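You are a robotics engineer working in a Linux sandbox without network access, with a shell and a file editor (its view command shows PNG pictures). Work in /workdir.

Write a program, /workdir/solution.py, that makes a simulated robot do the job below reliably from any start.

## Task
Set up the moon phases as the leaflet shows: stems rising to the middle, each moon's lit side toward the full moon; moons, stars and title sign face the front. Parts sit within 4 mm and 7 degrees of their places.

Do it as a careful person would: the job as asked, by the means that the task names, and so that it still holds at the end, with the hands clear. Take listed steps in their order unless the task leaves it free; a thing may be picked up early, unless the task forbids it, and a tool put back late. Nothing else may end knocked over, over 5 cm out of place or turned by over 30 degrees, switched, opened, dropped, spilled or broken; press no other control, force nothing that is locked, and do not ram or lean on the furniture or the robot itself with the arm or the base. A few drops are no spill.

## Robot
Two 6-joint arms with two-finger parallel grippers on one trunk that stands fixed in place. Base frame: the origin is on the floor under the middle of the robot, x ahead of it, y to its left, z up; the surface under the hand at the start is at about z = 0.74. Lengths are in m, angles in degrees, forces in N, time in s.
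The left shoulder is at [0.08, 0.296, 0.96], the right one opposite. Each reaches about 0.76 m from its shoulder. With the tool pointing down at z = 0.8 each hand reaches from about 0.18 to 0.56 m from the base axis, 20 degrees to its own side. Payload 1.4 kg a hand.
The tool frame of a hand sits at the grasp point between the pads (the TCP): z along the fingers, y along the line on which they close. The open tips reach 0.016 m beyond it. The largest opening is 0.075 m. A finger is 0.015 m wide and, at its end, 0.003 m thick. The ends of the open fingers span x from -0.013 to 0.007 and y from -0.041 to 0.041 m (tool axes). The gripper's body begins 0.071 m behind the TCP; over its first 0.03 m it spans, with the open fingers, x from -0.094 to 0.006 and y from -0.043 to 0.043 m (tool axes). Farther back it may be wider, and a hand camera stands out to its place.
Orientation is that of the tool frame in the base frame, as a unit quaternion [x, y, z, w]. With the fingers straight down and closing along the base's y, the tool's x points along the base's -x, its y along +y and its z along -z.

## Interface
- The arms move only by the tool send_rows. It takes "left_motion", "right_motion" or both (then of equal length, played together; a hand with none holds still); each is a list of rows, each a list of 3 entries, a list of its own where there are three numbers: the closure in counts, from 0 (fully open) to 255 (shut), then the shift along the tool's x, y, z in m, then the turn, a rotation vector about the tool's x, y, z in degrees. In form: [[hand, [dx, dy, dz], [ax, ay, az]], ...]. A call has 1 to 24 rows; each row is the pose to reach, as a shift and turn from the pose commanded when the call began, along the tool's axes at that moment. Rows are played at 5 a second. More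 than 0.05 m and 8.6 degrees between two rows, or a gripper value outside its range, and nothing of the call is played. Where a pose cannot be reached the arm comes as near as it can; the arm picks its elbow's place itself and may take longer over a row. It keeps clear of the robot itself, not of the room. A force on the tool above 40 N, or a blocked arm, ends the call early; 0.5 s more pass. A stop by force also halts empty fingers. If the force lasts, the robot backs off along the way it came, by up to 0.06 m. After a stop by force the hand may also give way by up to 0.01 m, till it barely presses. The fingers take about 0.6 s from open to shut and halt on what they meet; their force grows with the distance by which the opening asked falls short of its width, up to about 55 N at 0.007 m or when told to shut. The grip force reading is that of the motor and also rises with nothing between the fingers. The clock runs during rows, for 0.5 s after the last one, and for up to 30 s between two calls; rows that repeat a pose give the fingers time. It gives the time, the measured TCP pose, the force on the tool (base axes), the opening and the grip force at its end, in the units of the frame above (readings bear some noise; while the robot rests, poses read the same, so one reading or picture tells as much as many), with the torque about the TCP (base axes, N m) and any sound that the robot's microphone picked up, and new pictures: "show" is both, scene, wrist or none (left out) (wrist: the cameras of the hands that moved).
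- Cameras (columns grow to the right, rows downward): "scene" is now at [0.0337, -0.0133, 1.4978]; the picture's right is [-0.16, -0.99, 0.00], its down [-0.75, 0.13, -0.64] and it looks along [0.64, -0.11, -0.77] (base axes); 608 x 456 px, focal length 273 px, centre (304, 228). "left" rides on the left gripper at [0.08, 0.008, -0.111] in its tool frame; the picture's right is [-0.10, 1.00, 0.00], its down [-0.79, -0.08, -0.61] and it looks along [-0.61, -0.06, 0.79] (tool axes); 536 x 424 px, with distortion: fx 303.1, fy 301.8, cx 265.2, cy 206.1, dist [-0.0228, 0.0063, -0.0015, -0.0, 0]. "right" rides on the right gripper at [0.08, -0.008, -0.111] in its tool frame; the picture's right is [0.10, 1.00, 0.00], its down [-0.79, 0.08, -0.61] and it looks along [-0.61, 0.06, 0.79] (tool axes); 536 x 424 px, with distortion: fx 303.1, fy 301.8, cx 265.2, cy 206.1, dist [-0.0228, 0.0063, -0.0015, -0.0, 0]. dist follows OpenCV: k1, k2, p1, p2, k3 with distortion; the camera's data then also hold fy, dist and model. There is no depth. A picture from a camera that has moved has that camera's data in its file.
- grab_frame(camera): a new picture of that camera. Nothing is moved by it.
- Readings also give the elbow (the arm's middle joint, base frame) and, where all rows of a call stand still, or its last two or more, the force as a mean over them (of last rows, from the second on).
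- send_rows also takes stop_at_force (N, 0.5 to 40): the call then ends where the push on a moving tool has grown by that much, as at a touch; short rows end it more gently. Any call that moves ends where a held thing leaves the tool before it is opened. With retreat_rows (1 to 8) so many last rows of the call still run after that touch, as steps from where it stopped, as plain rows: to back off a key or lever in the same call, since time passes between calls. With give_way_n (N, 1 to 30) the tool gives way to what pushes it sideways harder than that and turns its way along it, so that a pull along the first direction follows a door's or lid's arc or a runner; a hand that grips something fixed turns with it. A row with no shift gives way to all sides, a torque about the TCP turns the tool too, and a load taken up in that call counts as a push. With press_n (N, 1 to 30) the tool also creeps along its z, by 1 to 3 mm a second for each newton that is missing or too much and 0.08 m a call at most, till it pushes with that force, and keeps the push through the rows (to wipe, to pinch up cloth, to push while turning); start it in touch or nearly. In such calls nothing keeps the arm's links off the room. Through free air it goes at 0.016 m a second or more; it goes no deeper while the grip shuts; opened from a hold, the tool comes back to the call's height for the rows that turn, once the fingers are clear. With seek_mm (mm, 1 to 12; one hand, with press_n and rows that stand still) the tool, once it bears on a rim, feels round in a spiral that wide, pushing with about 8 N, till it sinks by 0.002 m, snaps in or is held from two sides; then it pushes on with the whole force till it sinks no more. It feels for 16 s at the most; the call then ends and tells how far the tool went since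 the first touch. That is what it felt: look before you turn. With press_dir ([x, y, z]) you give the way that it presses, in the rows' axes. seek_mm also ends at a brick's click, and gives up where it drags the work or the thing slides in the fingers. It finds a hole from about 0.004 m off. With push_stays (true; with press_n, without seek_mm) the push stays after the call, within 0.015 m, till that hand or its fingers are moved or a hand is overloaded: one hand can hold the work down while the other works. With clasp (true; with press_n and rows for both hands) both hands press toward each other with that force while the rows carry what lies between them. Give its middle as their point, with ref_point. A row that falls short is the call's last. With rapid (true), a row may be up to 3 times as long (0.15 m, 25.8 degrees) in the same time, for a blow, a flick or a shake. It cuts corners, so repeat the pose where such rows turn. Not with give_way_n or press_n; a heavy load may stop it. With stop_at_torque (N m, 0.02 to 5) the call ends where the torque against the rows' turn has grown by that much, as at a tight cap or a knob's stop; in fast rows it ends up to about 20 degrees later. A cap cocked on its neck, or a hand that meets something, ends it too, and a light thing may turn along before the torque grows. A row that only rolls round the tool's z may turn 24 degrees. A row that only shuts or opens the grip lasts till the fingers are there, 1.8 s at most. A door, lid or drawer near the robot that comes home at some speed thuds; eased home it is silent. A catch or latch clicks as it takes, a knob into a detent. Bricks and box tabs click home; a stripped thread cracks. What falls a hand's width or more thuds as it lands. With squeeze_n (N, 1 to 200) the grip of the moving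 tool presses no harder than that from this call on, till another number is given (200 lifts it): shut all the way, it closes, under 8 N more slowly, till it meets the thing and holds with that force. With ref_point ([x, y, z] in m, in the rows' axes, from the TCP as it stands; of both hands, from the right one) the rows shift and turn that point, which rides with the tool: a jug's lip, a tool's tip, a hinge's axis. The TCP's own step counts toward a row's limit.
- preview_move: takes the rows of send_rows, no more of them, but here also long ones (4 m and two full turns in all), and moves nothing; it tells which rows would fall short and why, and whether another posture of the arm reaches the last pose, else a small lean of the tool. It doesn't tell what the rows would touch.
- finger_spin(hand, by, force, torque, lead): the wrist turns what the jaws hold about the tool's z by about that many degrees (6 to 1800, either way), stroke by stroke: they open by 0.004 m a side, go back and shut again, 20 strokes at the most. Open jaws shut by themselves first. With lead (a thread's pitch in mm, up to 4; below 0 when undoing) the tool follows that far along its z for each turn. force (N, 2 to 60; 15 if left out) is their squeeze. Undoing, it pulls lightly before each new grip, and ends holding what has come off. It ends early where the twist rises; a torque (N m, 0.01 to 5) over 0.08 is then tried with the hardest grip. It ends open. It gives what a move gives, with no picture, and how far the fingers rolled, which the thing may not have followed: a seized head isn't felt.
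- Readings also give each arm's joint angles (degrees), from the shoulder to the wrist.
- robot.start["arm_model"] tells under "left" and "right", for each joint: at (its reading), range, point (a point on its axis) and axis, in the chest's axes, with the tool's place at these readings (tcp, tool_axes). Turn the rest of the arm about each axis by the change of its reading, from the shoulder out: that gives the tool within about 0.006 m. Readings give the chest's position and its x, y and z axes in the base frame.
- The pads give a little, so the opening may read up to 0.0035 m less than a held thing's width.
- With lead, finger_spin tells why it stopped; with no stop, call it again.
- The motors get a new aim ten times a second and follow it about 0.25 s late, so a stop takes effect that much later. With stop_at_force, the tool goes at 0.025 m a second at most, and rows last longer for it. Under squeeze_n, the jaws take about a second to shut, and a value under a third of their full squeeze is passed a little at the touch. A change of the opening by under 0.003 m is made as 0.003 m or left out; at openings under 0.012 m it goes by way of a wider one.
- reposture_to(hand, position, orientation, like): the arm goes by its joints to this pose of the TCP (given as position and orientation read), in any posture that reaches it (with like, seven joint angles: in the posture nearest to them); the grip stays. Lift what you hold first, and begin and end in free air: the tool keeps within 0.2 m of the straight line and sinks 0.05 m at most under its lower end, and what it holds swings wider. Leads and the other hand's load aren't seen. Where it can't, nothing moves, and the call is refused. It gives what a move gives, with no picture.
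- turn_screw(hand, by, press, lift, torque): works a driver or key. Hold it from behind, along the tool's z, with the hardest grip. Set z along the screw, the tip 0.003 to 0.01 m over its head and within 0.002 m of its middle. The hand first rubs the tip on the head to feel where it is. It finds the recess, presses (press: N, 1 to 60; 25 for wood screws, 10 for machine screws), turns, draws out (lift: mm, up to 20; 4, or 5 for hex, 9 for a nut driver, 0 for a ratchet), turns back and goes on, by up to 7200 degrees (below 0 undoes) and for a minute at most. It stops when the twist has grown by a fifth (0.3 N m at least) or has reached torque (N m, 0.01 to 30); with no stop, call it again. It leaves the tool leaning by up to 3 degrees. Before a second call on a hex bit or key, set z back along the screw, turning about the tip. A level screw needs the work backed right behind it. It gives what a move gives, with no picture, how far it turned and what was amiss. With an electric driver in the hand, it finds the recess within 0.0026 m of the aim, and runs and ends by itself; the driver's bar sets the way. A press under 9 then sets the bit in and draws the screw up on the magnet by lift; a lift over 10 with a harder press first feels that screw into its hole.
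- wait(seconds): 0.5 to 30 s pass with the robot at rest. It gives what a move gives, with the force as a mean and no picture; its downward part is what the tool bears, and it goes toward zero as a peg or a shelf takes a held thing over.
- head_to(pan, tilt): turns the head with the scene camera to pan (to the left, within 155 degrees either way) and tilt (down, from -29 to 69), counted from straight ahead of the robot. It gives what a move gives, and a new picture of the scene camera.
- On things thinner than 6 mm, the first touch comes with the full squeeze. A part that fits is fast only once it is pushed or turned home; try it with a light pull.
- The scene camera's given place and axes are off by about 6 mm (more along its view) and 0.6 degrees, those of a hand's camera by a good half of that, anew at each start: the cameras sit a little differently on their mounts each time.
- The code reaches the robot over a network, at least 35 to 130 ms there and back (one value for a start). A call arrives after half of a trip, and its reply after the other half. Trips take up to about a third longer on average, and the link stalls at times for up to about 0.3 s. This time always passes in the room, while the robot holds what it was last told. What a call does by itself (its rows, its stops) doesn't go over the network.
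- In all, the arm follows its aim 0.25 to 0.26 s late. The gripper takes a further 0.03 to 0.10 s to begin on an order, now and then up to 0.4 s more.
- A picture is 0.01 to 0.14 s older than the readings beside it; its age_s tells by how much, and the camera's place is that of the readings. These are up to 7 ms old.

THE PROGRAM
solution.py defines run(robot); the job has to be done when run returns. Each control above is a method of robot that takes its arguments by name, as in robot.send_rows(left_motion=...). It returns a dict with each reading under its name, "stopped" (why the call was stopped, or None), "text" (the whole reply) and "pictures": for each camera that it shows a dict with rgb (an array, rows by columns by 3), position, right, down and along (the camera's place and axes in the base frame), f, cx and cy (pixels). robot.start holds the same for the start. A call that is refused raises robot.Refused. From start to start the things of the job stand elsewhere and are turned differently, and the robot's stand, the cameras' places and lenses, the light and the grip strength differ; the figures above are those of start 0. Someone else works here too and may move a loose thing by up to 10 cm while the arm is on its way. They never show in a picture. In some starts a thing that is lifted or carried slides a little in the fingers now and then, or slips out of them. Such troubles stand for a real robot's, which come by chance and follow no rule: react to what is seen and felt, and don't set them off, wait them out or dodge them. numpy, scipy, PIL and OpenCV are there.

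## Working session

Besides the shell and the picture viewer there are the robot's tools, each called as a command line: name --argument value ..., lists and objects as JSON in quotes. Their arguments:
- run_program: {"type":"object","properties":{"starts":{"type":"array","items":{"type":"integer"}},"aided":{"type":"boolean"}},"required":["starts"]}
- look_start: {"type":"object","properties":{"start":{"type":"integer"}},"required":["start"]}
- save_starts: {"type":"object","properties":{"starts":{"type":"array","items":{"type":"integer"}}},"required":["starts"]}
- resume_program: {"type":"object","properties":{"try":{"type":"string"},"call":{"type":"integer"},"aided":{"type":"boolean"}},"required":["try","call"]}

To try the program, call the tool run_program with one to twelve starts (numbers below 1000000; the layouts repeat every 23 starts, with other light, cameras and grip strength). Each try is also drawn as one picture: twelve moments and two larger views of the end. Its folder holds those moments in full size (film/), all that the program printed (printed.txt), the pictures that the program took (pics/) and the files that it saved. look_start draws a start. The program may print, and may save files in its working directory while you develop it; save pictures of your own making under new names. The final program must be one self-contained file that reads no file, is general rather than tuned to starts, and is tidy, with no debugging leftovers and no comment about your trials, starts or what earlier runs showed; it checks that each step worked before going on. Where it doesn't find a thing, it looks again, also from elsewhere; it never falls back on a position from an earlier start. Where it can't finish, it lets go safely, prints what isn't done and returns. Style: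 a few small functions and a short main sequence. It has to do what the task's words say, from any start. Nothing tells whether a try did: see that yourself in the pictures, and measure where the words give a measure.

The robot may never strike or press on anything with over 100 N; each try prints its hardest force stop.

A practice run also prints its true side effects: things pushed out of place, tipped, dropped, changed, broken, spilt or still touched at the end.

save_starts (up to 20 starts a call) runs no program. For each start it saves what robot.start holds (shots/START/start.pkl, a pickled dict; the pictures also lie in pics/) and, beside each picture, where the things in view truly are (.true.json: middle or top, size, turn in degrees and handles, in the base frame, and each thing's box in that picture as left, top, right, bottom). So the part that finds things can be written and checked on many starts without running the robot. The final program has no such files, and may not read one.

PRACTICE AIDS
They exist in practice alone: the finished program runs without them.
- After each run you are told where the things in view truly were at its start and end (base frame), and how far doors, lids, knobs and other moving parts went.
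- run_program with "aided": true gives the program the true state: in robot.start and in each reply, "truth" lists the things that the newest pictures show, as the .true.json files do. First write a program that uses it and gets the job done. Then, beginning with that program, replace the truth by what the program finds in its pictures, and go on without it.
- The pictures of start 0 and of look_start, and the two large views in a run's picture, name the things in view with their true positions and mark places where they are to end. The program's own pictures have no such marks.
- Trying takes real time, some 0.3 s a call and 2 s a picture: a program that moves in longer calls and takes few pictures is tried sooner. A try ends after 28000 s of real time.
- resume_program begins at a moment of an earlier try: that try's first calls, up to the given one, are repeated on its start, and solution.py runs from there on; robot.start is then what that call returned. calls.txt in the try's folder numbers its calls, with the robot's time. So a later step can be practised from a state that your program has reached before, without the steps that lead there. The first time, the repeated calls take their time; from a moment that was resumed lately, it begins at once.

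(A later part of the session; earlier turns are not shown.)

```bash
cd /workdir; ls; ls src dev; wc -l src/*.py; cat src/a_geom.py src/b_vision.py
```

```text
dbg
dev
pics
runs
shots
solution.py
src
start0
v
dev:
__pycache__
base.py
data.py
dry.py
dryall.sh
dv.py
ed.py
fing.py
hooks.py
k2.py
kin.py
lib.py
mont.py
rp.py
sol_resume_moons.py
sol_whole.py
t1.py
t10.py
t11.py
t12.py
t13.py
t14.py
t15.py
t16.py
t17.py
t18.py
t19.py
t2.py
t20.py
t3.py
t4.py
t5.py
t6.py
t7.py
t8.py
t9.py
top.py
truth.py
vis.py
vw.py

src:
a_geom.py
b_vision.py
c_things.py
d_survey.py
d_tmoons.py
e_arm.py
f_plan.py
f_route.py
g_steps.py
  195 src/a_geom.py
  204 src/b_vision.py
  194 src/c_things.py
   94 src/d_survey.py
   83 src/d_tmoons.py
  205 src/e_arm.py
  100 src/f_plan.py
   70 src/f_route.py
  392 src/g_steps.py
 1537 total
"""Sets up the moon-phase display: stems, moons, stars and title sign, in the order of the leaflet.

The head camera gives a map of the table. The hand cameras give exact poses by fitting edge models of the
things to their pictures. Every grip and every insertion is looked at, corrected and checked.
Poses are 4x4 matrices; a part's origin is its foot, z runs up, x along its width and -y to its front.
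"""
import itertools
from contextlib import suppress

import cv2
import numpy as np
from numpy.linalg import inv, norm
from scipy.optimize import linear_sum_assignment
from scipy.sparse import coo_matrix
from scipy.sparse.csgraph import dijkstra
from scipy.spatial import ConvexHull
from scipy.spatial.distance import cdist
from scipy.spatial.transform import Rotation

TABLE = 0.74
OPEN = 0.075
SPARE = 0.008


class Setback(Exception):
    """A step did not work out; the caller may look again and retry."""


# ---------------------------------------------------------------- poses

def shift(x=0.0, y=0.0, z=0.0):
    T = np.eye(4)
    T[:3, 3] = x, y, z
    return T


def turn(axis, degrees):
    i, j = {"x": (1, 2), "y": (2, 0), "z": (0, 1)}[axis]
    c, s = np.cos(np.radians(degrees)), np.sin(np.radians(degrees))
    T = np.eye(4)
    T[i, i], T[i, j], T[j, i], T[j, j] = c, -s, s, c
    return T


def pose(rotation, position):
    T = shift(*position)
    T[:3, :3] = rotation.as_matrix()
    return T


def upright(x, y, z, yaw):
    return shift(x, y, z) @ turn("z", yaw)


def hand(yaw, tilt):
    """Fingers down, then tilted forward, away from the camera, toward the heading yaw."""
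    return turn("z", yaw) @ turn("y", 180 - tilt)


def put(T, points):
    return np.asarray(points) @ T[:3, :3].T + T[:3, 3]


def nudge(step):
    T = shift(*step[:3])
    T[:3, :3] = cv2.Rodrigues(np.array(step[3:], float))[0]
    return T


def between(A, B):
    """Shift and rotation vector that lead from A to B, in the axes of A."""
    D = inv(A) @ B
    return np.r_[D[:3, 3], Rotation.from_matrix(D[:3, :3]).as_rotvec()]


def yaw_of(T):
    return np.degrees(np.arctan2(T[1, 0], T[0, 0]))


def lean_of(T):
    return np.degrees(np.arccos(np.clip(T[2, 2], -1, 1)))


def wrap(degrees, period=360):
    return (degrees + period / 2) % period - period / 2


def lattice(*axes):
    return np.stack(np.meshgrid(*axes, indexing="ij"), -1).reshape(-1, len(axes))


def span(low, high, step):
    return np.linspace(low, high, int(np.ceil(abs(high - low) / step - 1e-6)) + 1)


# ---------------------------------------------------------------- arm and gripper

JOINT_LOW = np.array([-145, -88, 14, -88, -88, -118])
JOINT_HIGH = np.array([145, 118, 165, 88, 88, 118])


def link_poses(side, q):
    """Forward kinematics: upper arm, forearm, wrist and tool; side is 1 for the left arm and -1 for the right one."""
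    upper = shift(0.06, 0.3 * side, 0.96) @ turn("z", q[0]) @ shift(0.02) @ turn("y", q[1])
    fore = upper @ shift(z=0.264) @ turn("y", q[2])
    wrist = fore @ shift(-0.06, 0, 0.245) @ turn("y", q[3])
    return upper, fore, wrist, wrist @ shift(z=0.074) @ turn("x", q[4]) @ turn("z", q[5]) @ shift(0.044, 0, 0.1662)


def tool_pose(side, q):
    return link_poses(side, q)[3]


def joints(side, T):
    """Inverse kinematics, elbow up, for one pose or a stack of them."""
    R = T[..., :3, :3]
    wrist = T[..., :3, 3] - R @ [0.044, 0, 0.1662] - [0.06, 0.3 * side, 0.96]
    heading = np.arctan2(wrist[..., 1], wrist[..., 0])
    c, s, z = np.cos(heading), np.sin(heading), R[..., 2]
    pitch = np.arctan2(z[..., 0] * c + z[..., 1] * s, z[..., 2]) % (2 * np.pi)
    swing = np.arcsin(np.clip(z[..., 0] * s - z[..., 1] * c, -1, 1))
    axis = np.stack([np.cos(pitch) * c, np.cos(pitch) * s, -np.sin(pitch)], -1)
    roll = np.arctan2(-(R[..., 1] * axis).sum(-1), (R[..., 0] * axis).sum(-1))
    out = np.hypot(wrist[..., 0], wrist[..., 1]) - 0.02 - 0.074 * np.sin(pitch)
    high = wrist[..., 2] - 0.074 * np.cos(pitch)
    upper, fore = 0.264, np.hypot(0.245, 0.06)
    bend = np.arccos(np.clip((out ** 2 + high ** 2 - upper ** 2 - fore ** 2) / (2 * upper * fore), -1, 1))
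    shoulder = np.arctan2(out, high) - np.arctan2(fore * np.sin(bend), upper + fore * np.cos(bend))
    elbow = bend + np.arctan2(0.06, 0.245)
    return np.degrees(np.stack([heading, shoulder, elbow, pitch - shoulder - elbow, swing, roll], -1))


def ease(side, T):
    """Degrees to the nearest joint limit; the stretched elbow counts as a wide limit."""
    q = joints(side, T)
    return np.minimum(np.minimum(q - JOINT_LOW, JOINT_HIGH - q).min(-1), (q[..., 2] - 30) / 2)


def prism(outline):
    """Corners of a finger piece, from (x, z, thickness) in mm."""
    return np.array([(x, y, z) for x, z, thick in outline for y in (0, thick)]) / 1000


FINGER = [prism([(7, 16, 3), (-4, 16, 3), (-33, -16, 8), (7, -16, 8)]),
          prism([(7, -16, 8), (-33, -16, 8), (-56, -40, 14), (7, -55, 25), (7, -71, 25), (-56, -71, 25)]),
          prism([(-56, -40, 14), (-94, -56, 14), (-94, -71, 14), (-56, -71, 25)])]
FINGER_OUTLINE = np.array([[(-6, -0.3, 13), (-36, 1.3, -19)], [(7, 2.4, 13), (7, 7.2, -14)],
                           [(7, 9.4, -19), (7, 19.9, -44)], [(7, 0.6, 13.1), (7, 2, 13.1)]]) / 1000
BODY = [lattice((-0.094, 0.006), (-0.043, 0.043), (-0.101, -0.071)),
        lattice((-0.094, 0.006), (-0.05, 0.05), (-0.26, -0.101)),
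        lattice((0.064, 0.106), (-0.024, 0.024), (-0.14, -0.1)),
        lattice((0.0, 0.08), (-0.02, 0.02), (-0.15, -0.115))]


def faces_of(corners):
    return np.unique(ConvexHull(corners).equations.round(6), axis=0)


FINGER_FACES, BODY_FACES = [faces_of(piece) for piece in FINGER], [faces_of(piece) for piece in BODY]
BODY_POINTS = np.vstack([lattice(*[span(a, b, 0.025) for a, b in zip(piece[0], piece[-1])]) for piece in BODY])


LINK_BALLS = [np.array([(0, 0, z, 0.048) for z in span(0.06, 0.264, 0.035)]),
              np.array([(-0.06, 0, z, 0.042) for z in span(0, 0.245, 0.03)] + [(-0.03, 0, 0.01, 0.055)]),
              np.array([(x, 0, z, 0.042) for x, z in ((0, 0.04), (0, 0.074), (-0.04, 0.074), (-0.07, 0.074), (-0.04, 0.035))]),
              np.c_[BODY_POINTS, np.zeros(len(BODY_POINTS))]]


def arm_gap(one, other):
    """The distance between two arms, each given by its side and its tool's pose, leaving out hand to hand."""
    balls = [[np.c_[put(M, link[:, :3]), link[:, 3]] for M, link in zip(link_poses(side, joints(side, T)), LINK_BALLS)]
             for side, T in (one, other)]
    pairs = [(np.vstack(a[:3]), np.vstack(b)) for a, b in (balls, balls[::-1])]
    return min((cdist(a[:, :3], b[:, :3]) - a[:, 3:] - b[:, 3]).min() for a, b in pairs)


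def finger_corners(gap):
    return [(piece + [0, gap / 2, 0]) * [1, sign, 1] for piece in FINGER for sign in (1, -1)]


def clearance(T, gap, cloud, load=None):
    """Distance from the gripper at T, and from the corners of its load, to the table and to a point cloud."""
    corners = np.vstack(finger_corners(gap) + BODY + ([] if load is None else [load]))
    room = min(put(T, corners)[:, 2].min() - TABLE, 0.05)
    P = put(inv(T), cloud)
    P = P[((P > corners.min(0) - 0.05) & (P < corners.max(0) + 0.05)).all(1)]
    if not len(P):
        return room
    folded = np.c_[P[:, 0], abs(P[:, 1]) - gap / 2, P[:, 2]]
    for points, solids in ((folded, FINGER_FACES), (P, BODY_FACES)):
        for faces in solids:
            room = min(room, (points @ faces[:, :3].T + faces[:, 3]).max(1).min())
    if load is not None:
        room = min(room, norm(P[:, None] - load[None], axis=2).min())
    return room


# ---------------------------------------------------------------- pictures and edge models

class Shot:
    """A picture with its camera's pose; free marks the pixels that nothing known hides."""

    def __init__(self, picture):
        axes = np.c_[picture["right"], picture["down"], picture["along"]]
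        self.camera = pose(Rotation.from_matrix(axes), picture["position"])
        self.focal = np.array([picture["f"], picture.get("fy", picture["f"])])
        self.centre = np.array([picture["cx"], picture["cy"]])
        self.lens = picture.get("dist", np.zeros(5))
        self.rgb = cv2.GaussianBlur(picture["rgb"].astype(np.float32), (0, 0), 0.7)
        self.free = np.pad(np.ones(np.array(self.rgb.shape[:2]) - 6, np.uint8), 3)

    def pixels(self, T, points):
        X = put(inv(self.camera) @ T, points)
        u = X[..., :2] / np.maximum(X[..., 2:], 0.01)
        x, y, r = u[..., :1], u[..., 1:], np.minimum((u * u).sum(-1, keepdims=True), 4)
        k1, k2, p1, p2 = self.lens[:4]
        skew = np.concatenate([2 * p1 * x * y + p2 * (r + 2 * x * x), p1 * (r + 2 * y * y) + 2 * p2 * x * y], -1)
        return np.clip((u * (1 + k1 * r + k2 * r * r) + skew) * self.focal + self.centre, -5000, 5000)

    def eye(self, T):
        return (inv(T) @ self.camera)[:3, 3]

    def without(self, T, solids):
        """The same picture with the outlines of convex solids hidden."""
        other = object.__new__(Shot)
        other.__dict__.update(self.__dict__, free=self.free.copy())
        for solid in solids:
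            if put(inv(self.camera) @ T, solid)[:, 2].min() < 0.005:
                continue
            outline = cv2.convexHull(self.pixels(T, solid).round().astype(np.int32))
            cv2.fillConvexPoly(other.free, outline, 0)
            cv2.polylines(other.free, [outline], True, 0, 6)
        return other


def sample(image, pixels):
    rows = pixels.astype(np.float32).reshape(len(pixels), -1, 2)
    return cv2.remap(image, rows, None, cv2.INTER_LINEAR).reshape(pixels.shape[:-1] + image.shape[2:])


def tones(rgb):
    """Lightness and two colour ratios that do not change with shade: green to red and blue to green."""
    log = np.log(rgb + 8)
    return np.stack([log.mean(-1), log[..., 1] - log[..., 0], log[..., 2] - log[..., 1]], -1)


def line(a, b, step=0.003):
    """Edge points, each a position and a direction."""
    a, b = np.array(a, float), np.array(b, float)
    count = max(2, round(norm(b - a) / step))
    return np.c_[a + np.outer((np.arange(count) + 0.5) / count, b - a), np.tile((b - a) / norm(b - a), (count, 1))]


def arc(centre, radius, degrees, u=(1, 0, 0), v=(0, 1, 0)):
    c, s = np.cos(np.radians(degrees))[:, None], np.sin(np.radians(degrees))[:, None]
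    return np.c_[centre + radius * (c * u + s * v), c * v - s * u]


def hole(x, y, z, radius):
    return arc(np.array([x, y, z]), radius, np.arange(0, 360, 30))


def box(eye, size, step=0.005):
    """The visible edges of a box that stands on z = 0."""
    x, y, z = size[0] / 2, size[1] / 2, size[2]
    corners, faces = [(-x, -y), (x, -y), (x, y), (-x, y)], [eye[1] < -y, eye[0] > x, eye[1] > y, eye[0] < -x]
    edges = []
    for i in range(4):
        a, b = corners[i], corners[(i + 1) % 4]
        edges.append(line([*a, z], [*b, z], step))
        if faces[i]:
            edges.append(line([*a, 0], [*b, 0], step))
        if faces[i] or faces[i - 1]:
            edges.append(line([*a, 0], [*a, z], step))
    return np.vstack(edges)


def rod(eye, radius, low, high, foot=False, top=False, step=0.003):
    """The outline of a cylinder round z."""
    near = np.r_[eye[:2], 0] / norm(eye[:2])
    across, k = np.cross([0, 0, 1], near), min(radius / norm(eye[:2]), 1)
    sides = [radius * (k * near + sign * np.sqrt(1 - k * k) * across) for sign in (1, -1)]
    edges = [line(side + [0, 0, low], side + [0, 0, high], step) for side in sides]
    if foot:
        edges.append(arc(np.array([0, 0, low]), radius, span(-50, 50, 20), near, across))
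    if top:
        edges.append(arc(np.array([0, 0, high]), radius, span(-50, 50, 20), -near, across))
    return np.vstack(edges)


def moved(T, edges):
    return np.c_[put(T, edges[:, :3]), edges[:, 3:] @ T[:3, :3].T]


def in_sight(points, eye, solids):
    """Which points have no solid, given as its pose and its faces, in their line of sight."""
    keep = np.ones(len(points), bool)
    for T, faces in solids:
        normals = faces[:, :3] @ T[:3, :3].T
        start = normals @ (eye - T[:3, 3]) + faces[:, 3]
        rate = (points - eye) @ normals.T + 1e-12
        cross = -start / rate
        keep &= np.where(rate < 0, cross, 0).max(1) > np.where(rate > 0, cross, 1).min(1).clip(max=0.995)
    return keep


def unhidden(edges, eye, solids):
    keep = in_sight(edges[:, :3], eye, solids)
    return edges[keep] if keep.any() else edges[:1]


def edge_pixels(shot, T, edges):
    at = shot.pixels(T, edges[:, :3])
    along = shot.pixels(T, edges[:, :3] + 1e-4 * edges[:, 3:]) - at
    along /= norm(along, axis=1, keepdims=True) + 1e-12
    return at, along, np.c_[-along[:, 1], along[:, 0]]


def find_edges(shot, T, edges, reach):
    """For each model point the picture's edge next to it: its pixel, normal and weight, and what is in view."""
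    at, along, across = edge_pixels(shot, T, edges)
    offsets = span(-reach - 1.5, reach + 1.5, 0.5)
    strip = at[:, None] + offsets[:, None] * across[:, None]
    profile = sum(sample(shot.rgb, strip + k * along[:, None]) for k in (-1.2, 0, 1.2)) / 3
    slope = norm((profile[:, 4:] - profile[:, :-4]) / (profile.mean(1, keepdims=True) + 12), axis=2) / 2
    offsets, middle = offsets[3:-3], slope[:, 1:-1]
    peaks = (middle >= slope[:, :-2]) & (middle > slope[:, 2:])
    merit = peaks * np.minimum(middle, 0.25) * np.exp(-(offsets / reach) ** 2)
    rows, best = np.arange(len(edges)), merit.argmax(1)
    a, b, c = (slope[rows, best + k] for k in range(3))
    offset = offsets[best] + np.clip(0.25 * (a - c) / np.minimum(a - 2 * b + c, -1e-9), -0.5, 0.5)
    in_view = sample(shot.free, at[:, None])[:, 0] > 0
    weight = in_view * (merit.max(1) > 0) * np.clip((b - 0.025) / 0.06, 0, 1)
    return at + offset[:, None] * across, across, weight, in_view


def adjust(terms, spread, x, expected=0, reaches=(8, 5, 3, 2, 2)):
    """Refines shifts and turns x, off by about spread (m and degrees), till edge models lie on their pictures.

    A term is a picture, a model and the model's pose as a function of x. Also gives, for each term, how many
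    of its points lie on edges and how many are in view.
    """
    stiffness = np.diag(2 / (spread * np.resize(np.repeat([1, np.pi / 180], 3), len(x))) ** 2)
    for reach in reaches:
        edges = [model(shot.eye(placed(x))) for shot, model, placed in terms]
        found = [find_edges(shot, placed(x), e, reach) for (shot, _, placed), e in zip(terms, edges)]
        weight = np.concatenate([f[2] for f in found])

        def misses(y):
            return [((shot.pixels(placed(y), e[:, :3]) - f[0]) * f[1]).sum(1)
                    for (shot, _, placed), e, f in zip(terms, edges, found)]
        miss = np.concatenate(misses(x))
        J = np.stack([np.concatenate(misses(x + step)) - miss for step in np.eye(len(x)) * 1e-5], 1) / 1e-5
        for _ in range(4):
            w = weight / (1 + (miss / (0.4 * reach)) ** 2) ** 2
            step = -np.linalg.solve(J.T @ (J * w[:, None]) + stiffness, J.T @ (w * miss) + stiffness @ (x - expected))
            x, miss = x + step, miss + J @ step
    return x, np.array([((f[2] * (abs(miss) < 1)).sum(), f[3].sum()) for f, miss in zip(found, misses(x))])


def share(tally):
    return tally[..., 0] / np.maximum(tally[..., 1], 16)


def fit(views, model, T, spread, reaches=(8, 5, 3, 2, 2), start=None):
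    """Refines the pose T of a model in some pictures; also gives the share of it that lies on edges."""
    terms = [(shot, model, lambda x: T @ nudge(x)) for shot in views]
    x, tally = adjust(terms, spread, between(T, T if start is None else start), 0, reaches)
    return T @ nudge(x), share(tally.sum(0))


def sweep(shot, model, T, reach, turns=(0,), zooms=(1,)):
    """Slides the model over the picture, up to reach pixels; gives the best pose for each turn and zoom."""
    log = np.log(cv2.GaussianBlur(shot.rgb, (0, 0), 1.0) + 12)
    gx, gy = cv2.Sobel(log, -1, 1, 0) / 8, cv2.Sobel(log, -1, 0, 1) / 8
    maps = np.stack([norm(gx * np.cos(a) + gy * np.sin(a), axis=2) for a in np.arange(8) * np.pi / 8])
    maps = np.clip(maps - 0.7 * np.roll(maps, 4, 0), 0, 0.07) / 0.07 - 0.3
    maps = np.stack([cv2.dilate(m, np.ones((3, 3))) for m in maps]) * shot.free
    maps = np.pad(maps, [(0, 0)] + [(2 * reach, 2 * reach)] * 2)
    edges, size, results = model(shot.eye(T)), 2 * reach + 1, []
    for angle, zoom in itertools.product(turns, zooms):
        M = turn("z", angle) @ inv(shot.camera) @ T
        M[:3, 3] /= zoom
        at, _, across = edge_pixels(shot, shot.camera @ M, edges)
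        bins = (np.arctan2(across[:, 1], across[:, 0]) * 8 / np.pi).round().astype(int) % 8
        at = at.round().astype(int) + reach
        inside = ((at >= 0) & (at < np.array(shot.free.shape[::-1]) + 2 * reach)).all(1)
        if inside.any():
            votes = sum(maps[k, v:v + size, u:u + size] for k, (u, v) in zip(bins[inside], at[inside]))
            slide = np.array(np.unravel_index(votes.argmax(), votes.shape))[::-1] - reach
            M[:2, 3] += slide / shot.focal * np.median(put(M, edges[inside, :3])[:, 2])
            results.append((votes.max(), shot.camera @ M))
    return [M for _, M in sorted(results, key=lambda r: -r[0])]


def search(shot, model, T, spread, reach, turns=(0,), zooms=(1,)):
    """The best of the fits that start from the best results of a sweep."""
    starts = sweep(shot, model, T, reach, turns, zooms)[:4]
    return max([fit([shot], model, T, spread, start=start) for start in [T] + starts], key=lambda f: f[1])
```

```bash
cd /workdir; cat src/c_things.py src/d_survey.py src/d_tmoons.py
```

```text
# ---------------------------------------------------------------- the things of the kit

class Thing:
    """Something that stands on the table, rests on another thing or rides in a hand."""
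    lean = 0

    def __init__(self, name):
        self.name, self.on, self.local, self.stem = name, None, None, None

    @property
    def pose(self):
        return self.local if self.on is None else self.on.pose @ self.local

    @property
    def known(self):
        return self.local is not None and getattr(self.on, "known", True)


class Board(Thing):
    """The stand, a rack or the slotted block; marks are the edges of its holes and slots."""

    def __init__(self, name, size, marks=()):
        super().__init__(name)
        self.size, self.marks = size, list(marks)
        self.points = lattice(*[span(-s / 2, s / 2, 0.008) for s in size[:2]], size[2:])

    def edges(self, eye):
        return np.vstack([box(eye, self.size)] + self.marks)


def cylinder(radius, low, high):
    return np.vstack([hole(0, 0, z, radius)[:, :3] for z in (low, high)])


def grips(width, heights, yaws, tilts, offsets=(0,)):
    """Ways to hold a part 10 mm behind the fingertips: the tool's pose in the part's frame, and the width."""
    return [(shift(x, 0, z) @ hand(yaw, tilt) @ shift(z=-0.006), width)
            for x, z, yaw, tilt in itertools.product(offsets, heights, yaws, tilts)]


class Stem(Thing):
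    period, depth, play = 0, 0.018, [0.0003, 0.0003, 0.0003, 2, 2, 0.01]

    def __init__(self, length):
        super().__init__(f"{length * 1000:.0f} mm stem")
        self.length = length
        self.points = lattice((-0.003, 0.003), (-0.003, 0.003), span(0, length, 0.005))
        self.solids = [cylinder(0.004, 0, length)]
        self.cores = [faces_of(cylinder(0.0032, 0.001, length - 0.001))]
        heights = [z for z in (length - 0.012, length - 0.028, length - 0.044) if z > 0.035]
        self.grips = grips(0.008, heights, [0], range(15, 61, 5))

    def edges(self, eye, low=0.0):
        return rod(eye, 0.004, low, self.length, foot=low == 0, top=True)


class Star(Thing):
    period, depth, middle, play = 180, 0.018, 0.040, [0.0003, 0.0003, 0.0003, 2, 2, 5]

    def __init__(self):
        super().__init__("star")
        angles, radii = np.radians(90 + 36 * np.arange(10)), np.tile([0.0158, 0.007], 5)
        self.outline = np.c_[radii * np.cos(angles), np.zeros(10), self.middle + radii * np.sin(angles)]
        self.solids = [np.vstack([self.outline + [0, y, 0] for y in (-0.004, 0.004)]),
                       cylinder(0.004, 0, 0.03)]
        self.cores = [faces_of(np.vstack([self.outline[np.array([1, 3, 5, 7, 9, tip])] * 0.9 + [0, y, self.middle / 10]
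                                          for y in (-0.0035, 0.0035)])) for tip in range(0, 10, 2)]
        self.cores.append(faces_of(cylinder(0.0032, 0.001, 0.03)))
        self.points = np.vstack([self.solids[0], lattice((-0.003, 0.003), (-0.003, 0.003), span(0, 0.03, 0.005))])
        self.grips = (grips(0.008, [self.middle + 0.002, self.middle + 0.007], (0, 180), range(0, 56, 5))
                      + grips(0.030, [self.middle + 0.005], (90, -90), range(15, 56, 5)))

    def edges(self, eye, low=0.0):
        near = np.array([0, 0.004 * np.sign(eye[1]), 0])
        edges = [rod(eye, 0.004, low, 0.029, foot=low == 0)]
        after = np.roll(self.outline, -1, 0)
        facing = (np.cross([0, 1, 0], after - self.outline) * (eye - after)).sum(1) > 0
        for i, (a, b) in enumerate(zip(self.outline, after)):
            edges.append(line(a + near, b + near, 0.002))
            if facing[i]:
                edges.append(line(a - near, b - near, 0.002))
            if facing[i] or facing[i - 1]:
                edges.append(line(a - near, a + near, 0.0015))
        edges = np.vstack(edges)
        on_pin = (abs(edges[:, 0]) < 0.004) & (abs(edges[:, 2] - 0.0325) < 0.003)
        return unhidden(edges[~on_pin], eye, [(np.eye(4), faces) for faces in self.cores])


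class Moon(Thing):
    """terminator is where the lit part begins, in radii along x: -1 for the full moon."""
    depth, middle, radius, play = 0.0125, 0.037, 0.022, [0.0015, 0.0015, 0.0003, 1.5, 2, 5]

    def __init__(self, name, terminator):
        super().__init__(name)
        self.terminator, self.period = terminator, 180 if terminator == -1 else 360
        rim = self.rim(np.arange(0, 360, 15), 0)[:, :3]
        self.solids = [np.vstack([rim + [0, y, 0] for y in (-0.0045, 0.0045)]),
                       cylinder(0.007, 0, 0.016)]
        self.cores = [faces_of(np.vstack([self.rim(np.arange(0, 360, 20), y, 0.0212)[:, :3] for y in (-0.0026, 0.0026)])),
                      faces_of(cylinder(0.0062, 0.0005, 0.016))]
        inner = lattice(span(-0.012, 0.012, 0.008), (-0.0045, 0.0045), self.middle + span(-0.012, 0.012, 0.008))
        self.points = np.vstack(self.solids + [inner])
        self.grips = (grips(0.009, [self.middle + 0.01, self.middle + 0.017], (0, 180), range(0, 56, 5))
                      + grips(0.044, [self.middle], (90, -90), range(15, 56, 5)))

    def rim(self, degrees, y, radius=radius):
        return arc(np.array([0, y, self.middle]), radius, degrees, v=(0, 0, 1))

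    def edges(self, eye, low=0.0):
        near, angles = np.sign(eye[1]), np.arange(-68, 249, 8)
        outward = np.c_[np.cos(np.radians(angles)), np.zeros(len(angles)), np.sin(np.radians(angles))]
        facing = outward @ (eye - [0, 0, self.middle]) > self.radius
        lit = (outward[:, 0] > 0) | (self.terminator == -1)
        edges = [rod(eye, 0.007, 0, 0.012, foot=True, step=0.002), self.rim(angles[facing], -0.003 * near),
                 self.rim(angles[facing == lit], 0.003 * near), self.rim(angles[lit & ~facing], 0.0045 * near, 0.0215)]
        if self.terminator > -1 and abs(eye[1]) > 0.15 * norm(eye):
            edges.append(self.rim(span(-60, 60, 10), 0.0045 * near, 0.0215) * [self.terminator, 1, 1, self.terminator, 1, 1])
        return unhidden(np.vstack(edges), eye, [(np.eye(4), faces) for faces in self.cores])


class Sign(Thing):
    """It goes in leaning to the front, so that the gripper's body clears the moons."""
    lean = 12
    period, depth, size, play = 360, 0.008, (0.1, 0.004, 0.028), [0.001, 0.0005, 0.0003, 3, 0.2, 0.5]

    def __init__(self):
        super().__init__("title sign")
        self.points = lattice(span(-0.05, 0.05, 0.005), (-0.002, 0.002), (0, 0.014, 0.028))
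        self.solids = [lattice((-0.05, 0.05), (-0.002, 0.002), (0, 0.028))]
        self.cores = [faces_of(lattice((-0.049, 0.049), (-0.0015, 0.0015), (0.001, 0.027)))]
        self.grips = grips(0.004, [0.027], (0, 180), range(0, 31, 5), (-0.02, 0, 0.02))

    def edges(self, eye, low=0.0):
        edges = box(eye, self.size, 0.003)
        return edges[edges[:, 2] >= low]


HOLE_Y, SLOT_Y, STAND_TOP = 0.010, -0.021, 0.026
STEMS = [(0.116, 0, (0, 1)), (0.094, 0.05, (1, 0)), (0.094, -0.05, (1, 1)), (0.072, 0.1, (-1, 0)),
         (0.072, -0.1, (-1, 1)), (0.05, 0.15, (0, -1)), (0.05, -0.15, (-1, -1))]
STARS = [(-0.195, (0, 0)), (0.195, (1, -1))]
MOONS = [("full moon", -1), ("gibbous moon", -0.5), ("half moon", 0), ("crescent moon", 0.5)]
# The robot's own plate and shoulders, and the room's door beside the table.
FIXTURES = [lattice((0.11, 0.135, 0.16), span(-0.42, 0.42, 0.015), (0.8, 0.85, 0.9)),
            *[hole(0.06, y, z, 0.07)[:, :3] for y in (-0.3, 0.3) for z in span(0.92, 1.1, 0.03)],
            lattice(span(0.0, 0.24, 0.03), [-0.53], span(0.75, 1.3, 0.03))]


class Kit:
    """All things and where they are believed to be. A part's place is its goal in the stand's frame."""

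    def __init__(self):
        slot = [line((-0.051, SLOT_Y + y, STAND_TOP), (0.051, SLOT_Y + y, STAND_TOP)) for y in (-0.0025, 0.0025)]
        holes = [hole(x, HOLE_Y, STAND_TOP - 0.0015, 0.0043) for x in [s[1] for s in STEMS] + [s[0] for s in STARS]]
        self.stand = Board("stand", (0.43, 0.064, STAND_TOP), slot + holes)
        self.stem_rack = Board("stem rack", (0.15, 0.185, 0.018), [
            hole(x, y - 0.0025, 0.0172, 0.0046) for x, y in lattice((-0.055, 0, 0.055), (-0.065, 0, 0.065))])
        self.moon_rack = Board("moon rack", (0.15, 0.22, 0.014))
        self.block = Board("slotted block", (0.12, 0.032, 0.014))
        self.leaflet = Thing("leaflet")
        self.boards = [self.stand, self.stem_rack, self.moon_rack, self.block]
        self.stems, self.stars, self.moons, self.sign = [], [], [], Sign()
        for length, x, cell in STEMS:
            self.stems.append(self.racked(Stem(length), x, cell))
            moon = Moon(*MOONS[round(abs(x) / 0.05)])
            moon.stem = self.stems[-1]
            moon.place = moon.stem.place @ upright(0, 0, length - Moon.depth, 180 * (x > 0))
            self.moons.append(moon)
        self.stars = [self.racked(Star(), x, cell) for x, cell in STARS]
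        self.sign.on, self.sign.local = self.block, shift(z=0.006)
        self.sign.place = shift(0, SLOT_Y, STAND_TOP - Sign.depth)
        self.parts = self.stems + self.moons + self.stars + [self.sign]

    def racked(self, part, x, cell):
        part.on, part.local = self.stem_rack, shift(0.055 * cell[0], 0.065 * cell[1] - 0.0025, 0.004)
        part.place = shift(x, HOLE_Y, STAND_TOP - part.depth)
        return part

    def model(self, board):
        """Edge model of a board with the parts that are on it."""
        parts = [p for p in self.parts if p.on is board]
        cores = [(p.local, faces) for p in parts for faces in p.cores]

        def edges(eye):
            found = [moved(p.local, p.edges(put(inv(p.local), eye), board.size[2] - p.local[2, 3] + 0.002)) for p in parts]
            return unhidden(np.vstack([board.edges(eye)] + found), eye, cores)
        return edges

    def cloud(self, *skip):
        """Points on all that a hand must keep clear of."""
        things = [t for t in self.boards + self.parts + [self.leaflet] if t not in skip and t.known]
        return np.vstack([put(t.pose, t.points) for t in things] + FIXTURES)


# ---------------------------------------------------------------- map of the table

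CELL = 0.0025
MAP_X, MAP_Y = np.arange(0.15, 0.9, CELL), np.arange(-0.7, 0.7, CELL)


def table_map(shot, height):
    """The picture as seen from straight above: its tones, less those of the bare table."""
    spots = lattice(MAP_X, MAP_Y, [TABLE + height]).reshape(len(MAP_X), len(MAP_Y), 3)
    pixels = shot.pixels(np.eye(4), spots)
    tone = tones(sample(shot.rgb, pixels))
    middle = (abs(spots[..., 0] - 0.42) < 0.22) & (abs(spots[..., 1]) < 0.4)
    return (tone - np.median(tone[middle], 0)) * sample(shot.free, pixels)[..., None]


def rectangle(likeness, size, border=0.0125):
    """The place and yaw at which a rectangle stands out best from its border, and by how much."""
    inner = np.round(np.array(size[:2]) / CELL / 2).astype(int) * 2 + 1
    outer, best = inner + 2 * round(border / CELL), (-1, None)
    middle = np.array(likeness.shape[::-1]) / 2
    for yaw in range(-180, 0, 3):
        warp = cv2.getRotationMatrix2D(tuple(middle), -yaw, 1) + [[0, 0, 300 - middle[0]], [0, 0, 300 - middle[1]]]
        turned = cv2.warpAffine(likeness.astype(np.float32), warp, (600, 600))
        inside, whole = (cv2.boxFilter(turned, -1, tuple(box_size[::-1]), normalize=False) for box_size in (inner, outer))
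        score = inside / inner.prod() - (whole - inside) / (outer.prod() - inner.prod())
        _, top, _, at = cv2.minMaxLoc(score.astype(np.float32))
        if top > best[0]:
            column, row = cv2.invertAffineTransform(warp) @ [*at, 1]
            best = top, upright(MAP_X[0] + row * CELL, MAP_Y[0] + column * CELL, TABLE, yaw)
    return best


def footprint(T, size, margin=0.0):
    local = put(inv(T), lattice(MAP_X, MAP_Y, [TABLE]))[:, :2]
    return (abs(local) < np.array(size[:2]) / 2 + margin).all(1).reshape(len(MAP_X), len(MAP_Y))


def find_leaflet(kit, tone):
    """The leaflet is the large white patch; its lower edge stands on the table and it leans back from there."""
    paper = ((tone[..., 0] > 0.05) & (tone[..., 1] > 0.17) & (tone[..., 2] > 0.2)).astype(np.uint8)
    paper[:, abs(MAP_Y) > 0.45] = 0
    count, labels, stats, _ = cv2.connectedComponentsWithStats(paper)
    if count < 2 or stats[1:, cv2.CC_STAT_AREA].max() < 1500:
        return np.zeros(paper.shape, bool)
    rows, columns = np.nonzero(labels == 1 + stats[1:, cv2.CC_STAT_AREA].argmax())
    hull = cv2.convexHull(np.c_[columns, rows].astype(np.int32))
    corners = cv2.approxPolyDP(hull, 4, True)[:, 0]
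    corners = np.c_[MAP_X[corners[:, 1]], MAP_Y[corners[:, 0]]]
    sides = [(a, b) for a, b in zip(corners, np.roll(corners, -1, 0)) if abs(a - b)[1] > max(0.2, abs(a - b)[0])]
    a, b = sorted(min(sides, key=lambda s: s[0][0] + s[1][0]), key=lambda p: -p[1])
    kit.leaflet.local = upright(*(a + b) / 2, TABLE, np.degrees(np.arctan2(*(b - a)[::-1])))
    kit.leaflet.points = put(turn("x", -20), lattice(span(-0.215, 0.215, 0.012), [0], span(0, 0.29, 0.012)))
    return cv2.dilate(cv2.fillConvexPoly(np.zeros_like(paper), hull, 1), np.ones((5, 5))) > 0


def level(T):
    return upright(T[0, 3], T[1, 3], TABLE, yaw_of(T))


def settle_board(kit, shot, board, T):
    """Fits a board both ways round; a board seen before keeps its way."""
    ways = [T, T @ turn("z", 180)]
    if board.local is not None:
        ways = [min(ways, key=lambda M: abs(wrap(yaw_of(M) - yaw_of(board.local))))]
    elif board in (kit.block, kit.moon_rack):
        ways = [T]
    fits = [fit([shot], kit.model(board), M, [0.01, 0.01, 0.002, 0.3, 0.3, 3], (3, 2, 2)) for M in ways]
    T, quality = max(fits, key=lambda f: f[1])
    board.local = level(T)


def map_table(kit, shot):
    """Finds the leaflet and the boards in a picture of the head camera; gives those that it misses."""
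    missing, taken = [], find_leaflet(kit, table_map(shot, 0))
    tone = table_map(shot, 0.016)
    light, grey, blue = tone.transpose(2, 0, 1)
    slate = np.clip((grey - 0.12) / 0.12, 0, 1) * (light < 0.2)
    brass = np.clip(-blue / 0.15, 0, 1) * (grey > 0)
    wood = np.maximum(np.clip((grey - 0.6 * np.maximum(blue, 0)) / 0.08, 0, 1) * (blue < 0.17), brass)
    wood *= ~cv2.dilate(cv2.morphologyEx((slate > 0.9).astype(np.uint8), cv2.MORPH_OPEN, np.ones((15, 15))),
                        np.ones((5, 5))).astype(bool)
    filled = cv2.morphologyEx(wood, cv2.MORPH_CLOSE, np.ones((13, 13))) / 2 + wood / 2
    left = np.clip(0.5 + MAP_Y / 0.2, 0.3, 1)
    for board, likeness in ((kit.stand, slate), (kit.moon_rack, filled * left), (kit.stem_rack, wood), (kit.block, wood)):
        score, T = rectangle(likeness * ~taken, board.size)
        board.score = score
        if score < 0.3:
            missing.append(board)
            continue
        settle_board(kit, shot, board, T)
        taken |= footprint(board.local, board.size, 0.008)
    return missing


# ---------------------------------------------------------------- telling the moons apart

def colour_maps(shot, rack):
    """How much each pixel looks like navy (-1 to 1) and like brass (0 to 1), judged against the rack's wood."""
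    tone = tones(shot.rgb)
    pixels = shot.pixels(rack.pose, rack.points)[:, None]
    tone -= np.median(sample(tone, pixels)[sample(shot.free, pixels) > 0], 0)
    blue = tone[..., 1] + tone[..., 2]
    navy, brass = np.clip((blue - tone[..., 0] / 4 - 0.32) / 0.08, -1, 1), np.clip((-blue - 0.3) / 0.2, 0, 1)
    return np.dstack([navy, brass]).astype(np.float32) * shot.free[..., None]


def moon_skin():
    """Evenly spread points on a moon's rim and faces: position, normal, and x in parts of the half chord."""
    outward = arc(np.zeros(3), 1, np.arange(-20, 201, 10), v=(0, 0, 1))[:, :3]
    rim = [np.c_[Moon.radius * outward + [0, y, 0], outward, -np.ones(len(outward)) * 2] for y in (-0.0015, 0.0015)]
    disc = lattice(span(-0.0195, 0.0195, 0.003), [0], span(-0.018, 0.018, 0.004))
    disc = disc[norm(disc, axis=1) < 0.0205]
    chord = disc[:, 0] / np.sqrt(Moon.radius ** 2 - disc[:, 2] ** 2)
    faces = [np.c_[disc + [0, 0.004 * s, 0], np.tile([0, s, 0], (len(disc), 1)), chord] for s in (1, -1)]
    return np.vstack(rim + faces) + [0, 0, Moon.middle, 0, 0, 0, 0]


SKIN = moon_skin()


def navy_votes(views, maps, spots, yaw, skin, others=()):
    """For moons at the spots, how much navy the pictures show at each point of the skin."""
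    votes, turned = 0, moved(turn("z", yaw), skin[:, :6])
    points = spots[:, None] + turned[:, :3]
    for shot, image in zip(views, maps):
        sight = shot.camera[:3, 3] - points
        weight = np.clip((sight * turned[:, 3:]).sum(2) / norm(sight, axis=2), 0, 1)
        weight *= in_sight(points.mean(0), shot.camera[:3, 3], others)
        votes += weight * sample(image[..., 0], shot.pixels(np.eye(4), points))
    return votes


def moon_spots(views, maps, spots, count):
    """The poses, among the spots and all yaws, at which rims and sockets of standing moons are seen best."""
    socket = spots[:, None] + lattice([0], [0], (0.001, 0.005, 0.009))
    brass = sum(sample(image[..., 1], shot.pixels(np.eye(4), socket)).mean(1) for shot, image in zip(views, maps))
    likely = np.argsort(-brass)[:1200]
    spots, yaws, rim = spots[likely], np.arange(0, 180, 12), SKIN[SKIN[:, 6] < -1][::2]
    scores = np.array([4 * navy_votes(views, maps, spots, yaw, rim).mean(1) + brass[likely] for yaw in yaws])
    found = []
    for _ in range(count):
        k, i = np.unravel_index(scores.argmax(), scores.shape)
        found.append(upright(*spots[i], yaws[k]))
        scores[:, norm(spots - spots[i], axis=1) < 0.024] = -9
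    return found


def phase_fits(views, maps, T, others, moons):
    """For each of the moons, the pose near T in which its dark part explains the most navy, and how much."""
    spots, yaws = T[:3, 3] + lattice(*[span(-0.006, 0.006, 0.002)] * 2, [0]), np.arange(0, 360, 10)
    votes = np.array([navy_votes(views, maps, spots, yaw, SKIN, others) for yaw in yaws])
    fits = []
    for moon in moons:
        scores = votes @ (SKIN[:, 6] < moon.terminator)
        k, i = np.unravel_index(scores.argmax(), scores.shape)
        fits.append((scores[k, i], upright(*spots[i], yaws[k])))
    return fits


def name_moons(kit, moons, views):
    """Finds the moons that stand on their rack and tells each one's phase and lit side."""
    rack = kit.moon_rack
    maps = [colour_maps(shot, rack) for shot in views]
    spots = put(rack.pose, lattice(span(-0.075, 0.075, 0.0025), span(-0.11, 0.11, 0.0025), rack.size[2:]))
    poses = moon_spots(views, maps, spots, len(moons))
    cores = [(T, moons[0].cores[0]) for T in poses]
    fits = [phase_fits(views, maps, T, cores[:j] + cores[j + 1:], moons) for j, T in enumerate(poses)]
    merit = np.array([[score - abs(wrap(yaw_of(T) - yaw_of(kit.stand.pose @ moon.place))) / 1000
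                       for moon, (score, T) in zip(moons, row)] for row in fits])
    for j, i in zip(*linear_sum_assignment(-merit)):
        moon, T = moons[i], fits[j][i][1]
        others = [(inv(T) @ M, faces) for M, faces in cores[:j] + cores[j + 1:]]
        seen, quality = fit(views, lambda eye: unhidden(moon.edges(eye), eye, others), T,
                            [0.003, 0.003, 0.001, 0.3, 0.3, 8], (5, 3, 2, 2))
        moon.on, moon.local = rack, inv(rack.pose) @ upright(*seen[:2, 3], T[2, 3], yaw_of(seen))
```

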